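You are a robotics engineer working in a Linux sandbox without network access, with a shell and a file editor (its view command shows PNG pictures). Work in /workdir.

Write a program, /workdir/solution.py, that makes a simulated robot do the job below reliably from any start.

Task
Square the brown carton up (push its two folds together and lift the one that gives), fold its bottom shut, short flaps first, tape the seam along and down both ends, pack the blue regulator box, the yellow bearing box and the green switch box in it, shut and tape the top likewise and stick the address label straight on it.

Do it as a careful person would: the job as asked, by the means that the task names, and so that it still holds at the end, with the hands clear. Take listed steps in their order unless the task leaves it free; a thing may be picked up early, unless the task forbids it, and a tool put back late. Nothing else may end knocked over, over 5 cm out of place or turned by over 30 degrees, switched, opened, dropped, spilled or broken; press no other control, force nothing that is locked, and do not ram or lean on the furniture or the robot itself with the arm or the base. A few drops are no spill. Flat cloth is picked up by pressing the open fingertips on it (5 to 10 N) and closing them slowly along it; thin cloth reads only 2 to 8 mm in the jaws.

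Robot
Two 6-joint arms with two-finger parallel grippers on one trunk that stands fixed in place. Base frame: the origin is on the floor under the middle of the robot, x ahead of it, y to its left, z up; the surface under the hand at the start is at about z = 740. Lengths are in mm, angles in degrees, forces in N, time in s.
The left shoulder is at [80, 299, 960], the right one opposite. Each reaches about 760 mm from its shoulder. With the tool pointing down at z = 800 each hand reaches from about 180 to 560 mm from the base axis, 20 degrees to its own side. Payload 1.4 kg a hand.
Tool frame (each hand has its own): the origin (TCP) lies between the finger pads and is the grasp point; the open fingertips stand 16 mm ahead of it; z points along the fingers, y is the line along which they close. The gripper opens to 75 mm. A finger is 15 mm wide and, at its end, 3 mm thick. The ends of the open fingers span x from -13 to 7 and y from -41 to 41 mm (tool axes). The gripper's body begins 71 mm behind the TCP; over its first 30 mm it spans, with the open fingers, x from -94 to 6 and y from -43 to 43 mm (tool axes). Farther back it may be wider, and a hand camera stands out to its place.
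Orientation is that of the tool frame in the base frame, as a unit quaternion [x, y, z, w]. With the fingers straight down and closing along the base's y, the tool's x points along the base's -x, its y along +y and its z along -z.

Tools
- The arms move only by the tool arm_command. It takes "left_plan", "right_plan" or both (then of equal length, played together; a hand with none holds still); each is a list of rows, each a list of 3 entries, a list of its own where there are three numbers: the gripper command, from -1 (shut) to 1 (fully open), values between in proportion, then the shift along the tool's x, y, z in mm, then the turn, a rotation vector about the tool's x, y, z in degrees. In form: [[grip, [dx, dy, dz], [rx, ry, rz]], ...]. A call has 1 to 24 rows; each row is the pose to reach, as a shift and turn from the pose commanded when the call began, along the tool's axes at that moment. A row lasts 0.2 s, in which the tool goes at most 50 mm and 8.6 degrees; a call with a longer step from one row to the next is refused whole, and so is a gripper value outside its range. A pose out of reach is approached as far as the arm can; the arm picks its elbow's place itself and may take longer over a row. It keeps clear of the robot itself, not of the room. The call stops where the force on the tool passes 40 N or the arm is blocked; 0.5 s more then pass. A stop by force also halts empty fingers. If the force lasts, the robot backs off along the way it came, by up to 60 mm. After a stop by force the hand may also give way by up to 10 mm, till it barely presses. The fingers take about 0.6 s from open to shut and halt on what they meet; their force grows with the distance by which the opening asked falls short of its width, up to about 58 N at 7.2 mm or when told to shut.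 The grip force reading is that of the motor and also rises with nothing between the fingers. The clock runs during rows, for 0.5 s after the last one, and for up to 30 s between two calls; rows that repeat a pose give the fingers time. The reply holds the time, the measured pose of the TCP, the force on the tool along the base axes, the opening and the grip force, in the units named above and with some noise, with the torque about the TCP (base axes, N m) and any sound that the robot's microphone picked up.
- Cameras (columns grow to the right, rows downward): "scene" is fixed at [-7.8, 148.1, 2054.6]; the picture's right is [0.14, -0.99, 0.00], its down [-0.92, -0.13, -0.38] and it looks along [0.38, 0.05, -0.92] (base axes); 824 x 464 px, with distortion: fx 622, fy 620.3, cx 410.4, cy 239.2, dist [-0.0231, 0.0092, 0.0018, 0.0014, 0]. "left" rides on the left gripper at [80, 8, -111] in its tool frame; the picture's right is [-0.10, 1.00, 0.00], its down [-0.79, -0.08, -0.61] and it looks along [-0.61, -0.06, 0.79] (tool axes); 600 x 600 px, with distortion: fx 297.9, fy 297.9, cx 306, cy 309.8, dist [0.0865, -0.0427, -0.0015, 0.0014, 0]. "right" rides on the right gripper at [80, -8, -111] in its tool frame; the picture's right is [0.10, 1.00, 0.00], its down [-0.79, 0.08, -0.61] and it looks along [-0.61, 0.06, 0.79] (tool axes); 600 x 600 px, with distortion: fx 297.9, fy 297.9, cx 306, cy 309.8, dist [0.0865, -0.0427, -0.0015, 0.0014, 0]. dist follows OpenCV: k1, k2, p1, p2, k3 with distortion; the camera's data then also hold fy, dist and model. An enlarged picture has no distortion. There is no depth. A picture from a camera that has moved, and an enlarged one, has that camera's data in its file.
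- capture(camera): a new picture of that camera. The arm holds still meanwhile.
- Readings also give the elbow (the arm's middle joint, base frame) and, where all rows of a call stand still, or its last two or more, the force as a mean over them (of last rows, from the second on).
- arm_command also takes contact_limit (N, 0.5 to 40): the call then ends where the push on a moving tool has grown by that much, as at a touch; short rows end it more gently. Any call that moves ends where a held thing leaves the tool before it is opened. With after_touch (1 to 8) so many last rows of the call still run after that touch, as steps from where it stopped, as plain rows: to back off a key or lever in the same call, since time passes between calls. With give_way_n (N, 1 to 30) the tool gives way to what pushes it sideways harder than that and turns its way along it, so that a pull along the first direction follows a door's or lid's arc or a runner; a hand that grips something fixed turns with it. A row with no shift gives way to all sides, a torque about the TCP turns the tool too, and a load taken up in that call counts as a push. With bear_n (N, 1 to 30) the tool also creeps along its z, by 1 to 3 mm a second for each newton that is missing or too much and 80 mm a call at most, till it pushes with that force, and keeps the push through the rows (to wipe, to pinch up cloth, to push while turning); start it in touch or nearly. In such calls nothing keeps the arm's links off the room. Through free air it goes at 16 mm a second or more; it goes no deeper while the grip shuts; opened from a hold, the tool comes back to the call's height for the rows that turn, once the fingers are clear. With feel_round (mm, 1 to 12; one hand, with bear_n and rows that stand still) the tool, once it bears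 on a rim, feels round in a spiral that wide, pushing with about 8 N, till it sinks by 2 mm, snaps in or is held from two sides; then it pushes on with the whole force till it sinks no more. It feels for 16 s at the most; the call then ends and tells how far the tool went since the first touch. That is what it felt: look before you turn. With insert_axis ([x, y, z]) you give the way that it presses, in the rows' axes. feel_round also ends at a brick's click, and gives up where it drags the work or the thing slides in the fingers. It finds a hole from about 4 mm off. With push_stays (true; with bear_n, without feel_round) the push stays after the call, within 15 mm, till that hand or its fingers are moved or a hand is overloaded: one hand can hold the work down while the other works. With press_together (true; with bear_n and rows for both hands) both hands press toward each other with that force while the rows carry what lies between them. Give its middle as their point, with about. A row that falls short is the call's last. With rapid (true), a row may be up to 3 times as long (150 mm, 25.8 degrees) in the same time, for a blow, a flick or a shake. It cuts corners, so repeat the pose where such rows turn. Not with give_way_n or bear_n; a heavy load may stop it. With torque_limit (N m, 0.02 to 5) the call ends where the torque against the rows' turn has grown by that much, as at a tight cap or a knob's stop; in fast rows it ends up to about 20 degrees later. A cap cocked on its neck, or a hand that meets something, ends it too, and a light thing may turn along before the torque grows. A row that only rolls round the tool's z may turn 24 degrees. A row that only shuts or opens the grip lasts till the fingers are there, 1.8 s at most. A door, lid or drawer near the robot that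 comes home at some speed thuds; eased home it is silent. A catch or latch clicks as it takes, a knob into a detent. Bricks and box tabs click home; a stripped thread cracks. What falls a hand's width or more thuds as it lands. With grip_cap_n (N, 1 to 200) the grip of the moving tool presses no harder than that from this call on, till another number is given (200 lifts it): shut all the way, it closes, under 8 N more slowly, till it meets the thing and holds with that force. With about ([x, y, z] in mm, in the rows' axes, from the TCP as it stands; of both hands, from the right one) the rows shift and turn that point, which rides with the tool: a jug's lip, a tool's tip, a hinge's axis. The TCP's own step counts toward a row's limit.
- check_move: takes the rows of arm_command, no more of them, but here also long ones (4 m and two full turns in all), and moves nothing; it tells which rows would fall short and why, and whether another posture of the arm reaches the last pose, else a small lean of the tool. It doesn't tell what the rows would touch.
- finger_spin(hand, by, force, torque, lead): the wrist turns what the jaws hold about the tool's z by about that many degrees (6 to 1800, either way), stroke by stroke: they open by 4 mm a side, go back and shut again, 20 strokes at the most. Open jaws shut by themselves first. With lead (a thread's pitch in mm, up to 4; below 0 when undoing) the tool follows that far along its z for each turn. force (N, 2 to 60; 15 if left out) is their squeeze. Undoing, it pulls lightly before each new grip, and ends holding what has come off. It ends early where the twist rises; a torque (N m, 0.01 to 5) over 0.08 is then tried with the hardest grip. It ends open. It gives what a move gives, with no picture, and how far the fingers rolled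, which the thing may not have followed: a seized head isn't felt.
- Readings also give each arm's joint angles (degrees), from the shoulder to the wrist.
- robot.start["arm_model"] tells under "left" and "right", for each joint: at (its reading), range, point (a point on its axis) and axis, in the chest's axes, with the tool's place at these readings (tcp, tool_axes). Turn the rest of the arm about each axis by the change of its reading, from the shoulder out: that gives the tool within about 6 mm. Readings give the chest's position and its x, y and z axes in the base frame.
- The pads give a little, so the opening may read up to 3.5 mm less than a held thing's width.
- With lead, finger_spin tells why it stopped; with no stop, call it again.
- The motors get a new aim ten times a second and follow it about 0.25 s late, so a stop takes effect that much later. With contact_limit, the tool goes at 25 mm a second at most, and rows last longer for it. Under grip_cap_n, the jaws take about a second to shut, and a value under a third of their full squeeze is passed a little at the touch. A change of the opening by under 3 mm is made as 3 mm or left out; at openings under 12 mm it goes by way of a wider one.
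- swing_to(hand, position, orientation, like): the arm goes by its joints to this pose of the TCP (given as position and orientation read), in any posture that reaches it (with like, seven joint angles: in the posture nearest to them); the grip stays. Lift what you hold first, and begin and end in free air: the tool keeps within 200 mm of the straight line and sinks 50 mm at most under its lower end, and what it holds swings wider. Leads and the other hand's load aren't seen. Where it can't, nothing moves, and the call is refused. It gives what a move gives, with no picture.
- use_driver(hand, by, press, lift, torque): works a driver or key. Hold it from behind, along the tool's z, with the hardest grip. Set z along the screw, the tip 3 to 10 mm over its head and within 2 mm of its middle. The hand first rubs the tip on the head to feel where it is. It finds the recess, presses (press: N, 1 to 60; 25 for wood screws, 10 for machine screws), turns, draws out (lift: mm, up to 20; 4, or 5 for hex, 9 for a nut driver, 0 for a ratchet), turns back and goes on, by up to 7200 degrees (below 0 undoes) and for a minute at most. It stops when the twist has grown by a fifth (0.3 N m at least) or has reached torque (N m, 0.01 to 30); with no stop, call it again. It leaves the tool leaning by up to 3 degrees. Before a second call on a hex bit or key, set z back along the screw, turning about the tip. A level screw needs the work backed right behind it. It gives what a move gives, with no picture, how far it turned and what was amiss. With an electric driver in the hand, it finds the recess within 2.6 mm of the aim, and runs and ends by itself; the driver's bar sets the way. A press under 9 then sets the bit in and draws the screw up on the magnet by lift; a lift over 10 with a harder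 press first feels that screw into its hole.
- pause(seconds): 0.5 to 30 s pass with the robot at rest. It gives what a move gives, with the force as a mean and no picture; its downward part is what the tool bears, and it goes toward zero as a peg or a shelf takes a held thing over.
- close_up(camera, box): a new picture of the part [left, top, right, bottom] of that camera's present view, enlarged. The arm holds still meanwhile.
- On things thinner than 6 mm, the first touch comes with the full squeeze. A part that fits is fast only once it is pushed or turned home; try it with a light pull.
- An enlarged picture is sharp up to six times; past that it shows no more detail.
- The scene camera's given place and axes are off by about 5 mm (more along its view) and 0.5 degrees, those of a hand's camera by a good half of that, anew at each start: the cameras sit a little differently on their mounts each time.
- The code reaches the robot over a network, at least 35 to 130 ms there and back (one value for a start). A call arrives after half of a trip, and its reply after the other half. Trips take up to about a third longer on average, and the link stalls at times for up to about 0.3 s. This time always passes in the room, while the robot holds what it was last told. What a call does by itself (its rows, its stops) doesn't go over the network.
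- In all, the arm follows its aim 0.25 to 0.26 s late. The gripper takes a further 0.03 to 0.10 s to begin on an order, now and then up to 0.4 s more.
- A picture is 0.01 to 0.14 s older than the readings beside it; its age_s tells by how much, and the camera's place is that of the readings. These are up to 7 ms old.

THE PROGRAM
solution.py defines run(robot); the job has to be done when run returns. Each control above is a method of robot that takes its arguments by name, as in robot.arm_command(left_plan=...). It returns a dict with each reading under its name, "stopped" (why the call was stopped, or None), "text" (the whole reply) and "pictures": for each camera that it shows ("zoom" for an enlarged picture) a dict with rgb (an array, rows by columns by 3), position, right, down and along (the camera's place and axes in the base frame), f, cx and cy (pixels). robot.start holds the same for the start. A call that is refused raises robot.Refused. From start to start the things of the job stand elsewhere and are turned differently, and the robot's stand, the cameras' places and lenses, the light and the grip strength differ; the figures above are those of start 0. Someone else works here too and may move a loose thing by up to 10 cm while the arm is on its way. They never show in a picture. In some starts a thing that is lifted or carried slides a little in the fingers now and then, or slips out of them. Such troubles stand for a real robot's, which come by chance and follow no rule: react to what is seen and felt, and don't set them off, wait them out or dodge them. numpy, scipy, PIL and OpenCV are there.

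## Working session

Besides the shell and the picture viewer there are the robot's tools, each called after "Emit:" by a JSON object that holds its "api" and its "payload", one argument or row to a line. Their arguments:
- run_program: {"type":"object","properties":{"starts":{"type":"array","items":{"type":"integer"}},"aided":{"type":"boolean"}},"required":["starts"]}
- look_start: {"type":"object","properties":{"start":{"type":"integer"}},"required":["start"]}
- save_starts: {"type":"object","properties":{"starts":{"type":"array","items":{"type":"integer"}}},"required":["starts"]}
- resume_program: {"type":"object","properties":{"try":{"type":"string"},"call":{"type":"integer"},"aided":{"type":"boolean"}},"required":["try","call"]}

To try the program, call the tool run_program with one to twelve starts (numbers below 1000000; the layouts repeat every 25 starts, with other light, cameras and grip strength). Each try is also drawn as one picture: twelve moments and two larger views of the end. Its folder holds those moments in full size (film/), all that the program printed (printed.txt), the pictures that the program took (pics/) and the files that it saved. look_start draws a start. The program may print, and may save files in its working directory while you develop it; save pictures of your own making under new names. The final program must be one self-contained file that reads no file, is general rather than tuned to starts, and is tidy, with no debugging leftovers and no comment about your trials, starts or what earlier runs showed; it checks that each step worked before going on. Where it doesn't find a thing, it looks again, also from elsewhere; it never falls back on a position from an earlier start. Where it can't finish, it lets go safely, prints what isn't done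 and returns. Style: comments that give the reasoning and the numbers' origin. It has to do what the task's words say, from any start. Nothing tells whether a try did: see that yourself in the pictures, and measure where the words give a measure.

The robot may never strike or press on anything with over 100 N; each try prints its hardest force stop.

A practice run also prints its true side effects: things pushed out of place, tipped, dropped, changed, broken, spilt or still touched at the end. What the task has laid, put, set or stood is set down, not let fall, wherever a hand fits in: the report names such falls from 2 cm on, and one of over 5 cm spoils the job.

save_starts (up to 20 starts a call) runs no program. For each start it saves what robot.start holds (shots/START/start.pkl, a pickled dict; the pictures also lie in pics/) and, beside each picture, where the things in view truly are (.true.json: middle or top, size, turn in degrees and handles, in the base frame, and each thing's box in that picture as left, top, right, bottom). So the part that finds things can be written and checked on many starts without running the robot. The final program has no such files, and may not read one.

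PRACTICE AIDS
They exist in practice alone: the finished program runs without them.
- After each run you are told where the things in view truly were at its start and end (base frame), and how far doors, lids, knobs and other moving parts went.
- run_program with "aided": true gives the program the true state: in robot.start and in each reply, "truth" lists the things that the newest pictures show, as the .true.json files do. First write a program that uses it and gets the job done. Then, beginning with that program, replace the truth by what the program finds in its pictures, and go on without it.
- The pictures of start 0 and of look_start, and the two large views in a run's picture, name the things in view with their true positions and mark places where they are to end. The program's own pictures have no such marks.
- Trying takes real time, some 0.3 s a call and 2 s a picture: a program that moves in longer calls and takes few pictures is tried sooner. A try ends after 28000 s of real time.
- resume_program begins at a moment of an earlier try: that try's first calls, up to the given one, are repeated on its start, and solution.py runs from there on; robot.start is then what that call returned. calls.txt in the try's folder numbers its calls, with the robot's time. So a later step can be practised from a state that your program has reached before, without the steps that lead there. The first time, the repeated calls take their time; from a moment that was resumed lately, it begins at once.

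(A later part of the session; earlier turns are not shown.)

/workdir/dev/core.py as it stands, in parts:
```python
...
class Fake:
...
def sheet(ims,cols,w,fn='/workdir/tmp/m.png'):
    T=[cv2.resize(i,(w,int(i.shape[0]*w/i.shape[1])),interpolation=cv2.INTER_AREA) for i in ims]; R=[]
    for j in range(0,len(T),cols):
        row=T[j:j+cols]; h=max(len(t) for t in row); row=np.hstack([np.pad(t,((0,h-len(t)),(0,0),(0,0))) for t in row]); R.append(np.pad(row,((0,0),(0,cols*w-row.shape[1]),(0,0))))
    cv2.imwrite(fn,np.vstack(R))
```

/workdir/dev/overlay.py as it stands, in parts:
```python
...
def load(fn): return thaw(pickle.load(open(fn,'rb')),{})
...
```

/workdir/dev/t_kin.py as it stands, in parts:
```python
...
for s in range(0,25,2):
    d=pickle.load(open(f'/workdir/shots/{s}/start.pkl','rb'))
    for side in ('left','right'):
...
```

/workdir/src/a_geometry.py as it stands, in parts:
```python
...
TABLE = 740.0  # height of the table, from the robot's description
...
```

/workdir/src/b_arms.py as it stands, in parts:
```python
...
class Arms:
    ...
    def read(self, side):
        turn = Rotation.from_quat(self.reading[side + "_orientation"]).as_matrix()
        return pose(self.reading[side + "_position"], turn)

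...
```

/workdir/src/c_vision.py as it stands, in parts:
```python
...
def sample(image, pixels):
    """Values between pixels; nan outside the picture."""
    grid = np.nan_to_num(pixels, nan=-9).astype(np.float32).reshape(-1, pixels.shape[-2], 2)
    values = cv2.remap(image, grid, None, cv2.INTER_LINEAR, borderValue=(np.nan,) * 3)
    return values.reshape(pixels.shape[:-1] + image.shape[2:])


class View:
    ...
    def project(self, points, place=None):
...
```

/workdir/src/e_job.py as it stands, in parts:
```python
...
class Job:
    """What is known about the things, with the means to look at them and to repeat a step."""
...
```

```bash
cd /workdir; ls dev; cat dev/build.sh; cat dev/overlay.py 2>/dev/null
```

```text
__pycache__
again.py
build.sh
core.py
head.py
kin.py
lab.py
last.sh
lg.sh
mont.py
overlay.py
overview.py
steps.py
sub.py
t_block.py
t_box.py
t_cal.py
t_cal2.py
t_clamp.py
t_clamp2.py
t_col.py
t_col2.py
t_col3.py
t_design.py
t_dry.py
t_fit.py
t_fric.py
t_g.py
t_hist.py
t_k.py
t_kin.py
t_pinch.py
t_place.py
t_place2.py
t_reach.py
t_rest.py
t_sag.py
t_stiff.py
t_tape_kin.py
t_tips.py
t_turn.py
topview.py
#!/bin/bash
# build.sh            -> final solution.py ; build.sh 'dict(until=5)' [extra.py] -> dev build
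cd /workdir; cat src/[a-g]_*.py > solution.py
if [ -n "$1" ]; then cat dev/overlay.py >> solution.py; echo "OPT.update($1)" >> solution.py; [ -n "$2" ] && cat $2 >> solution.py; fi
python3 -m py_compile solution.py && python3 -m pyflakes solution.py 2>/dev/null | grep -v "imported but unused\|redefinition" | head


# ======================================================================= DEV OVERLAY
import pickle, glob, os, re, time, traceback, builtins
np.set_printoptions(precision=1, suppress=True, linewidth=200)
class D: n=0; log=None; T={}; cur=set(); index=0; job=None; marks={}; depth=0; t=0; stop=None; start=None
def P(*a): builtins.print(*a, file=D.log)
def print(*a):
    builtins.print(*a)
    if D.log: P('  ##', *a)
def freeze(o):
    if type(o).__name__ in ('Job','Arms','Calibration','View','Box','Gun','Label','FlatCarton','Carton'):
        if id(o) in freeze.seen: return ('ref', id(o))
        freeze.seen.add(id(o))
        d={k:v for k,v in o.__dict__.items() if k not in ('robot','maps')}
        if 'rgb' in d: d['rgb']=cv2.imencode('.png',d['rgb'],[cv2.IMWRITE_PNG_COMPRESSION,1])[1].tobytes()
        if 'reading' in d: d['reading']={k:v for k,v in d['reading'].items() if k!='pictures'}
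        return ('obj', id(o), type(o).__name__, {k:freeze(v) for k,v in d.items()})
    if isinstance(o,dict): return ('dict',{k:freeze(v) for k,v in o.items()})
    if isinstance(o,(list,tuple)): return (type(o).__name__,[freeze(v) for v in o])
    return ('raw',o)
def thaw(f,seen):
    if f[0]=='ref': return seen[f[1]]
    if f[0]=='obj':
        o=seen[f[1]]=object.__new__(globals()[f[2]]); o.__dict__.update({k:thaw(v,seen) for k,v in f[3].items()})
        if f[2]=='View': o.__dict__.setdefault('hidden',o.__dict__.get('behind_arms')); o.maps={}; o.rgb=cv2.imdecode(np.frombuffer(o.rgb,np.uint8),1)
        return o
    if f[0]=='dict': return {k:thaw(v,seen) for k,v in f[1].items()}
    if f[0] in('list','tuple'): return getattr(builtins,f[0])(thaw(v,seen) for v in f[1])
    return f[1]
def dump(o,fn): freeze.seen=set(); pickle.dump(freeze(o),open(fn,'wb'))
def load(fn): return thaw(pickle.load(open(fn,'rb')),{})
def draw(view,model,values,col=(0,0,255),im=None):
    im=view.rgb[...,::-1].copy() if im is None else im
    f=model.faces(values); a,b,sh=edge_points(f,5); on,_=outline(f,a,b,sh,view.place()[:3,3],view.focal[0]); c=f.reshape(-1,3)
    if on.any():
      for p in view.project((c[a]*(1-sh)+c[b]*sh)[on]):
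        if np.isfinite(p).all(): cv2.circle(im,tuple(np.round(p*4).astype(int)),5,col,-1,cv2.LINE_AA,2)
    return im
def strip(ims,h=400): return np.hstack([cv2.resize(i,(int(i.shape[1]*h/i.shape[0]),h),interpolation=cv2.INTER_AREA) for i in ims])
def carton_truth():
    c={k.replace('brown carton ',''):v for k,v in D.T.items() if k in D.cur and 'carton' in k}; out=''
    if 'brown carton' in c and 'back wall' in c:
        a,b=np.array(c['brown carton']['centre']),np.array(c['back wall']['centre']); out+=f"mid{(a+b)/2} "
    elif 'left wall' in c and 'right wall' in c:
        a,b=np.array(c['left wall']['centre']),np.array(c['right wall']['centre']); out+=f"mid{(a+b)/2} "
    if 'brown carton' in c: t=c['brown carton']; out+=f"front{t['centre']} tilt{t['tilt']} yaw{t['yaw']:.0f} "
    if 'inside' in c: t=c['inside']; out+=f"in{t['top']} {(t['yaw']+180)%180-90:.0f} "
    return out+' '.join(f"{''.join(w[0] for w in k.split())}={t['now']:.0f}" for k,t in sorted(c.items(),key=lambda kt:kt[0].split()[::-1]) if 'now' in t and (abs(t['now'])>1.5))
def truth_of(name):
    if name=='carton': return carton_truth()
    k={'label':'address label','tape gun':'red tape gun'}.get(name,name); t=D.T.get(k)
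    return f"{t['centre']} yaw{t['yaw']:.0f} tilt{t['tilt']}{'' if k in D.cur else ' (old)'}" if t else ''
_call=Arms.call
def call(self,name,**kw):
    try: r=_call(self,name,**kw)
    except Setback: D.n+=1; raise
    D.n+=1; D.t=r.get('t',D.t)
    if name in('arm_command','swing_to'): D.cur=set()
    for t in r.get('truth') or []: D.T[t['name']]=t; name in('capture','close_up') and D.cur.add(t['name'])
    extra=[l for l in r['text'].split('\n') if l.strip() and not re.match(r'(left|right)_|t:|chest|stops so far|(left|right) joints allow',l)]
    if extra and name in('arm_command','swing_to'): P('     !!',D.n,' / '.join(extra)[:300])
    return r
Arms.call=call
_play=Arms.play
def play(self,rows,**kw):
    import sys
    f=sys._getframe(1)
    while f.f_code.co_name in('move','travel','settle','fingers','rest','lift'): f=f.f_back
    try: _play(self,rows,**kw)
    finally:
        P(f'    {D.n} {f.f_code.co_name}:{f.f_lineno}',' | '.join(f"{k[0]} tip{at(self.where(k),FINGERTIP).round()} e{(self.read(k)[:3,3]-rows[k][-1][:3,3]).round()} r{turn_of(self.read(k)[:3,:3]@rows[k][-1][:3,:3].T).round()} F{np.round(self.reading[k+'_ft_force'])} o{self.opening(k)}" for k in rows).replace('. ',' ').replace('.]',']'))
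        if D.job and isinstance((D.job.held['right'] or [0])[0],Gun) and f.f_code.co_name=='run_gun': P('         roller',f.f_locals['roller']()); (abs(f.f_locals['roller']()[2]+20)<5 and f.f_locals['roller']()[1]<-100 and 'height' not in f.f_locals or abs(f.f_locals['roller']()[1]-100)<12) and spy_gun(self,f.f_locals['S'])
Arms.play=play
def spy_gun(arms,S):
    keep=arms.reading; r=arms.call('capture',camera='scene'); arms.reading=keep; T={t['name']:t for t in r.get('truth') or []}
    if 'red tape gun' in T and ('brown carton inside' in D.T):
        g,c=T['red tape gun'],T.get('brown carton inside') or D.T['brown carton inside']; K=spot(*c['top'][:2],(c['yaw']+180)%180-90,S[2,3])
        P('         roller GUN true',at(inverse(K),np.array(g['centre'])),'yaw',round(g['yaw']-90-yaw_of(K)),'read',at(inverse(S),(arms.where("right") @ inverse(TAPING_GRASP))[:3,3]),'' if 'brown carton inside' in T else 'old')
_command=Arms.command
def command(self,side,T):
    m=margin(side,T)
    if m<-1: P('     margin',side,round(m),T[:3,3],joints_for(side,T))
    return _command(self,side,T)
Arms.command=command
_locate=locate
def locate(models,views,radius,turn):
    t=time.process_time()
    dump(dict(models=list(models),views=views,radius=radius,turn=turn,truth={k:D.T[k] for k in D.cur}),f'v{D.n:04d}.pkl')
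    s,v,m=_locate(models,views,radius,turn)
    P(f'  see {D.n} {type(m).__name__}{"(lying)" if getattr(m,"lying",0) else ""}#{list(models).index(m)} {"".join(w.camera[0] for w in views)} s={s:.2f} {v} ({time.process_time()-t:.1f}s) TRUE {truth_of(m.name)}')
    cv2.imwrite(f'v{D.n:04d}.jpg',strip([draw(w,m,v) for w in views]))
    return s,v,m
_fit=fit
def fit(model,guess,views,*a,**k):
    if k.get('calibrate'): dump(dict(model=model,views=views),f'cal{D.n:04d}.pkl')
    s,v=_fit(model,guess,views,*a,**k)
    if k.get('calibrate'):
        c=views[0].calibration.values; P(f'  calibrated s={s:.2f} {v}',c[:6],c[6:18],c[18:])
    return s,v
_tape_seen=tape_seen
def tape_seen(job):
    r=_tape_seen(job); P('  tape',r); return r
_colour_on=colour_on
def colour_on(*a):
    r=_colour_on(*a); P('    colour',a[1],round(float(r),2))
    if a[1]=='board': im=a[0][0].rgb[...,::-1].copy(); [cv2.circle(im,tuple(p.astype(int)),2,(0,0,255),-1) for p in a[0][0].project(a[2]) if np.isfinite(p).all()]; cv2.imwrite(f'in{D.n:04d}.jpg',im)
    return r
def mark(job,name):
    job.arms.call('pause',seconds=.5); r=job.arms.reading
    dump(dict(job=job,index=D.index,n=D.n,T=D.T),f'mark{D.n:04d}.pkl')
    D.marks[D.n]=(r['t'],np.r_[r['left_position'],r['right_position']]); pickle.dump(D.marks,open('marks.pkl','wb'))
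    P(f'STEP {D.n} t={r["t"]:.0f} [{D.index}] {name}')
class Stop(Exception): pass
def do(self,step,*arguments,tries=4):
    for k in range(tries+1):
        if D.last!=(self.arms.moves,D.index) : mark(self,f"{step.__name__} {[a for a in arguments if isinstance(a,(int,float,str))] or ''} #{k}"); D.last=(self.arms.moves,D.index)
        try:
            if step(self,*arguments): return
        except Setback as setback:
            print(f"{step.__name__}: {setback}")
            if OPT.get('strict'): raise Stop
            self.recover()
    raise Unfinished(step.__name__)
Job.do=do; D.last=None
OPT={}
def run(robot):
    D.log=open('log.txt','w',buffering=1); D.start=int(re.search(r'start(\d+)',os.getcwd()).group(1)) if re.search(r'start(\d+)',os.getcwd()) else -1
    if robot.start['t']==0: job=Job(robot); first=0
    else:
        r=robot.start; key=np.r_[r['left_position'],r['right_position']]
        c=[(f,n) for f in sorted(glob.glob('/workdir/runs/*/marks.pkl')) for n,(t,p) in pickle.load(open(f,'rb')).items() if abs(t-r['t'])<.3 and norm(p-key)<2]
        f,n=c[-1]; st=load(f.replace('marks.pkl',f'mark{n:04d}.pkl')); job=st['job']; job.arms.robot=robot; job.arms.reading=r; first=st['index']; D.n=st['n']; D.T=st['T']; P('resumed',f,n)
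        first=OPT.get('first',first)
    D.job=job; steps=[s for part in plan(job).values() for s in part]
    try:
        for D.index in range(first,len(steps)):
            if D.index>=OPT.get('until',99): mark(job,'END'); return
            job.do(*steps[D.index])
        job.arms.rest(); P('ALL DONE',D.t); job.views(job.carton)
    except Stop: P('STOPPED'); job.views(job.carton); cv2.imwrite('stop.jpg',strip([w.rgb[...,::-1] for w in job.seen]))
    except (Unfinished,Setback) as e: print('UNFINISHED',e); job.recover()
    except Exception: P(traceback.format_exc()); raise
```

```bash
cd /workdir; cat dev/core.py dev/again.py dev/t_dry.py; ls runs | tail -12; ls runs/077_start17 | head -80; ls shots/17 shots/17/pics; ls tmp | head -50
```

```text
import glob
for f in sorted(glob.glob('/workdir/src/[a-g]_*.py')): exec(compile(open(f).read(),f,'exec'),globals())
exec(open('/workdir/dev/overlay.py').read().split('def carton_truth')[0],globals())
del print
class Fake:
    class Refused(Exception): pass
    def __init__(s,r): s.start=r
def shade(view,colour,im):
    m=view.map(colour)[...,0]; im[np.isnan(m)]=im[np.isnan(m)]*.6+np.array([70,0,0]); return im
def sheet(ims,cols,w,fn='/workdir/tmp/m.png'):
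    T=[cv2.resize(i,(w,int(i.shape[0]*w/i.shape[1])),interpolation=cv2.INTER_AREA) for i in ims]; R=[]
    for j in range(0,len(T),cols):
        row=T[j:j+cols]; h=max(len(t) for t in row); row=np.hstack([np.pad(t,((0,h-len(t)),(0,0),(0,0))) for t in row]); R.append(np.pad(row,((0,0),(0,cols*w-row.shape[1]),(0,0))))
    cv2.imwrite(fn,np.vstack(R))
# again.py [-s] run/vNNNN ... : redo locate with the present code, draw
import sys,time
exec(open('/workdir/dev/core.py').read())
ims=[]; args=[a for a in sys.argv[1:] if a[0]!='-']
for f in args:
    f=f if f.endswith('.pkl') else f+'.pkl'; f=f if f.startswith(('runs','/')) else '/workdir/runs/'+f
    d=load(f); t=time.process_time()
    ms=[]
    for m in d['models']:
        if isinstance(m,Carton): m=Carton(m.values,m.lying,m.other_end,m.taped)
        elif isinstance(m,Gun): v=m.values; m=Gun(); m.values=v
        elif isinstance(m,Box): v,h=m.values,m.height; m=Box(m.name,m.size); m.values,m.height=v,h
        elif isinstance(m,Label): m=Label(m.values,m.height)
        else: m=FlatCarton(m.values)
        ms.append(m)
    s,v,m=locate(ms,d['views'],d['radius'],d['turn'])
    print(f[-22:],type(m).__name__,ms.index(m),round(s,2),v,f'{time.process_time()-t:.1f}s')
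    row=[]
    for w in d['views']:
        im=w.rgb[...,::-1].copy()
        if '-c' in sys.argv: c=w.map(m.colour)[...,0]; im=(im*(.45+.55*np.nan_to_num(c))[...,None]).astype(np.uint8)
        im=draw(w,m,v,im=im)
        if '-s' in sys.argv: im=shade(w,m.colour,im)
        row.append(im[:380] if w.camera!='scene' and '-f' not in sys.argv else im)
    ims.append(strip(row,300))
W=max(i.shape[1] for i in ims); cv2.imwrite('/workdir/tmp/m.png',np.vstack([np.pad(i,((0,0),(0,W-i.shape[1]),(0,0))) for i in ims]))
"""dry run with a perfect robot and oracle looks: margins and clearances"""
exec(open('/workdir/dev/core.py').read())
import sys,json
start=int(sys.argv[1]); st=pickle.load(open(f'/workdir/shots/{start}/start.pkl','rb')); T={}
for f in glob.glob(f'/workdir/shots/{start}/pics/*.true.json'):
    for t in json.load(open(f))['things']: T[t['name']]=t
job=Job(Fake(st)); arms=job.arms; worst={}; rows_total=[0]
def where():
    f=sys._getframe(2)
    while f.f_code.co_name in('move','travel','settle','fingers','rest','lift','play','<dictcomp>','<listcomp>'): f=f.f_back
    return f'{D.index}:{f.f_code.co_name}:{f.f_lineno}'
def play(self,rows,**k):
    self.reading=dict(self.reading); n=max(map(len,rows.values())); rows_total[0]+=n+3
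    for i in range(0,n,2):
        q={s:joints_for(s,rows[s][i]) if s in rows else self.true_joints(s) for s in SIDES}
        c=clearance(self.balls('left',q['left'])+(0,0,1000,0),[],self.balls('right',q['right'])+(0,0,1000,0))
        if c<15: key=('arms',where()); worst[key]=min(worst.get(key,99),round(c))
        if sys._getframe(2).f_code.co_name=='travel':
          for s in rows:
            c=clearance(self.balls(s,q[s]),self.blocks.values(),np.array([[0,0,0,0.]]))
            if c<5: key=('room',s,where()); worst[key]=min(worst.get(key,99),round(c))
    for s,p in rows.items():
        self.aim[s]=p[-1]; self.reading[s+'_position']=p[-1][:3,3]; self.reading[s+'_orientation']=Rotation.from_matrix(p[-1][:3,:3]).as_quat(); self.reading[s+'_joint angles']=np.insert(joints_for(s,p[-1]),2,0)
        self.reading[s+'_opening']=self.jaws[s] or D.width
    self.moves+=1
Arms.play=play; Arms.call=lambda *a,**k:None; D.width=2.8
_c=Arms.command
def command(self,side,U):
    m=margin(side,U)
    if m<2: key=('margin',side,where()); 
    if m<2 and m<worst.get(key,(99,))[0]: worst[key]=(round(m,1),joints_for(side,U).round())
    return _c(self,side,U)
Arms.command=command
i=T['brown carton inside']; y=i['yaw']+90
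job.carton.values=np.r_[np.array(i['top'][:2])+45*np.array([cosd(y),sind(y)]),y]
g=T.get('red tape gun',dict(centre=(500,-220),yaw=10)); job.gun.values=np.r_[g['centre'][:2],g['yaw']]; l=T['address label']; job.label.values=np.r_[l['centre'][:2],l['yaw']+90]
for b in job.boxes: b.true=np.r_[T[b.name]['centre'][:2],T[b.name]['yaw']]
def sight(self,*things,**k):
    t=things[0]
    if isinstance(t,Box) and t.true is not None: t.values=t.true; t.true=None; t.last=None
    elif isinstance(t,Box) and (t.values==(500,350,0)).all(): t.values=t.last
    D.width=getattr(t,'width',2.8) or 2.8; t.last=t.values
    self.arms.blocks[t.name]=t.block(); return t
Job.sight=sight; Job.picture=Job.views=lambda *a:[]
_lg=Job.let_go
def let_go(self,side,o): t=self.held[side][0]; _lg(self,side,o); t.last=t.values
Job.let_go=let_go
fit=lambda m,v,*a,**k:(1,v); is_packed=lambda *a:True; colour_on=lambda *a:0
strokes=[0]
def tape_seen(job):
    if not job.carton.taped: strokes[0]=0
    return [strokes[0]>0,strokes[0]>0,strokes[0]>1]
_rg=run_gun
def run_gun(*a): strokes[0]+=1; _rg(*a)
_any=any
def any(g):
    if sys._getframe(1).f_code.co_name=='open_up': [next(g) for _ in range(4)]; return True
    return _any(g)
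steps=[s for part in plan(job).values() for s in part]
for D.index,s in enumerate(steps):
    if len(sys.argv)>2 and D.index>=int(sys.argv[2]): break
    job.do(*s)
for k,v in worst.items(): print(*k,v)
print('robot time',rows_total[0]*.2)
071_start0
072_start0
073_start1
073_start13
073_start16
074_start13
075_start13
076_start13
077_start13
077_start17
077_start2
077_start9
cal0035.pkl
cal0103.pkl
calls.txt
film
film.png
log.txt
mark0001.pkl
mark0009.pkl
mark0036.pkl
mark0043.pkl
mark0057.pkl
mark0060.pkl
mark0074.pkl
mark0080.pkl
mark0104.pkl
mark0119.pkl
mark0124.pkl
mark0138.pkl
mark0144.pkl
mark0158.pkl
mark0164.pkl
mark0174.pkl
mark0179.pkl
mark0190.pkl
mark0196.pkl
mark0208.pkl
mark0214.pkl
mark0225.pkl
mark0230.pkl
mark0241.pkl
mark0257.pkl
mark0273.pkl
mark0289.pkl
marks.pkl
pics
printed.txt
solution.py
v0008.jpg
v0008.pkl
v0012.jpg
v0012.pkl
v0035.jpg
v0035.pkl
v0039.jpg
v0039.pkl
v0042.jpg
v0042.pkl
v0045.jpg
v0045.pkl
v0048.jpg
v0048.pkl
v0059.jpg
v0059.pkl
v0065.jpg
v0065.pkl
v0070.jpg
v0070.pkl
v0079.jpg
v0079.pkl
v0103.jpg
v0103.pkl
v0107.jpg
v0107.pkl
v0123.jpg
v0123.pkl
v0129.jpg
v0129.pkl
v0143.jpg
v0143.pkl
v0149.jpg
v0149.pkl
v0163.jpg
v0163.pkl
v0168.jpg
v0168.pkl
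v0178.jpg
v0178.pkl
v0184.jpg
v0184.pkl
v0195.jpg
shots/17:
pics
start.pkl

shots/17/pics:
000_left.json
000_left.png
000_left.true.json
000_right.json
000_right.png
000_right.true.json
000_scene.json
000_scene.png
000_scene.true.json
cal.pkl
m.png
ov0.png
ov1.png
ov2.png
sag.py
spy.py
t.py
x_pop.py
```

```bash
cd /workdir; ls runs/*/cal00*.pkl; cat > tmp/top.py <<'EOF'
exec(open('/workdir/dev/core.py').read())
import sys
ims=[]
for s in range(25):
    st=pickle.load(open(f'/workdir/shots/{s}/start.pkl','rb'))
    job=Job(Fake(st)); v=job.scene
    x,y=np.mgrid[800:50:-2.5,700:-700:-2.5]
    px=v.project(np.dstack([x,y,np.full(x.shape,TABLE)]))
    im=np.nan_to_num(sample(v.rgb.astype(np.float32),px)).astype(np.uint8)[...,::-1].copy()
    for X0 in (200,300,400): cv2.line(im,(0,int((800-X0)/2.5)),(15,int((800-X0)/2.5)),(0,0,255),1)
    cv2.putText(im,str(s),(5,25),0,.9,(0,255,255),2)
    ims.append(im)
sheet(ims[:15],3,560,'/workdir/tmp/m.png'); sheet(ims[15:],3,560,'/workdir/tmp/m2.png')
EOF
python3 tmp/top.py
```

```text
runs/069_start0/cal0035.pkl
runs/069_start12/cal0035.pkl
runs/069_start22/cal0035.pkl
runs/069_start6/cal0035.pkl
runs/073_start1/cal0035.pkl
runs/073_start13/cal0035.pkl
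runs/073_start16/cal0035.pkl
runs/077_start13/cal0035.pkl
runs/077_start17/cal0035.pkl
runs/077_start2/cal0035.pkl
runs/077_start9/cal0035.pkl
```

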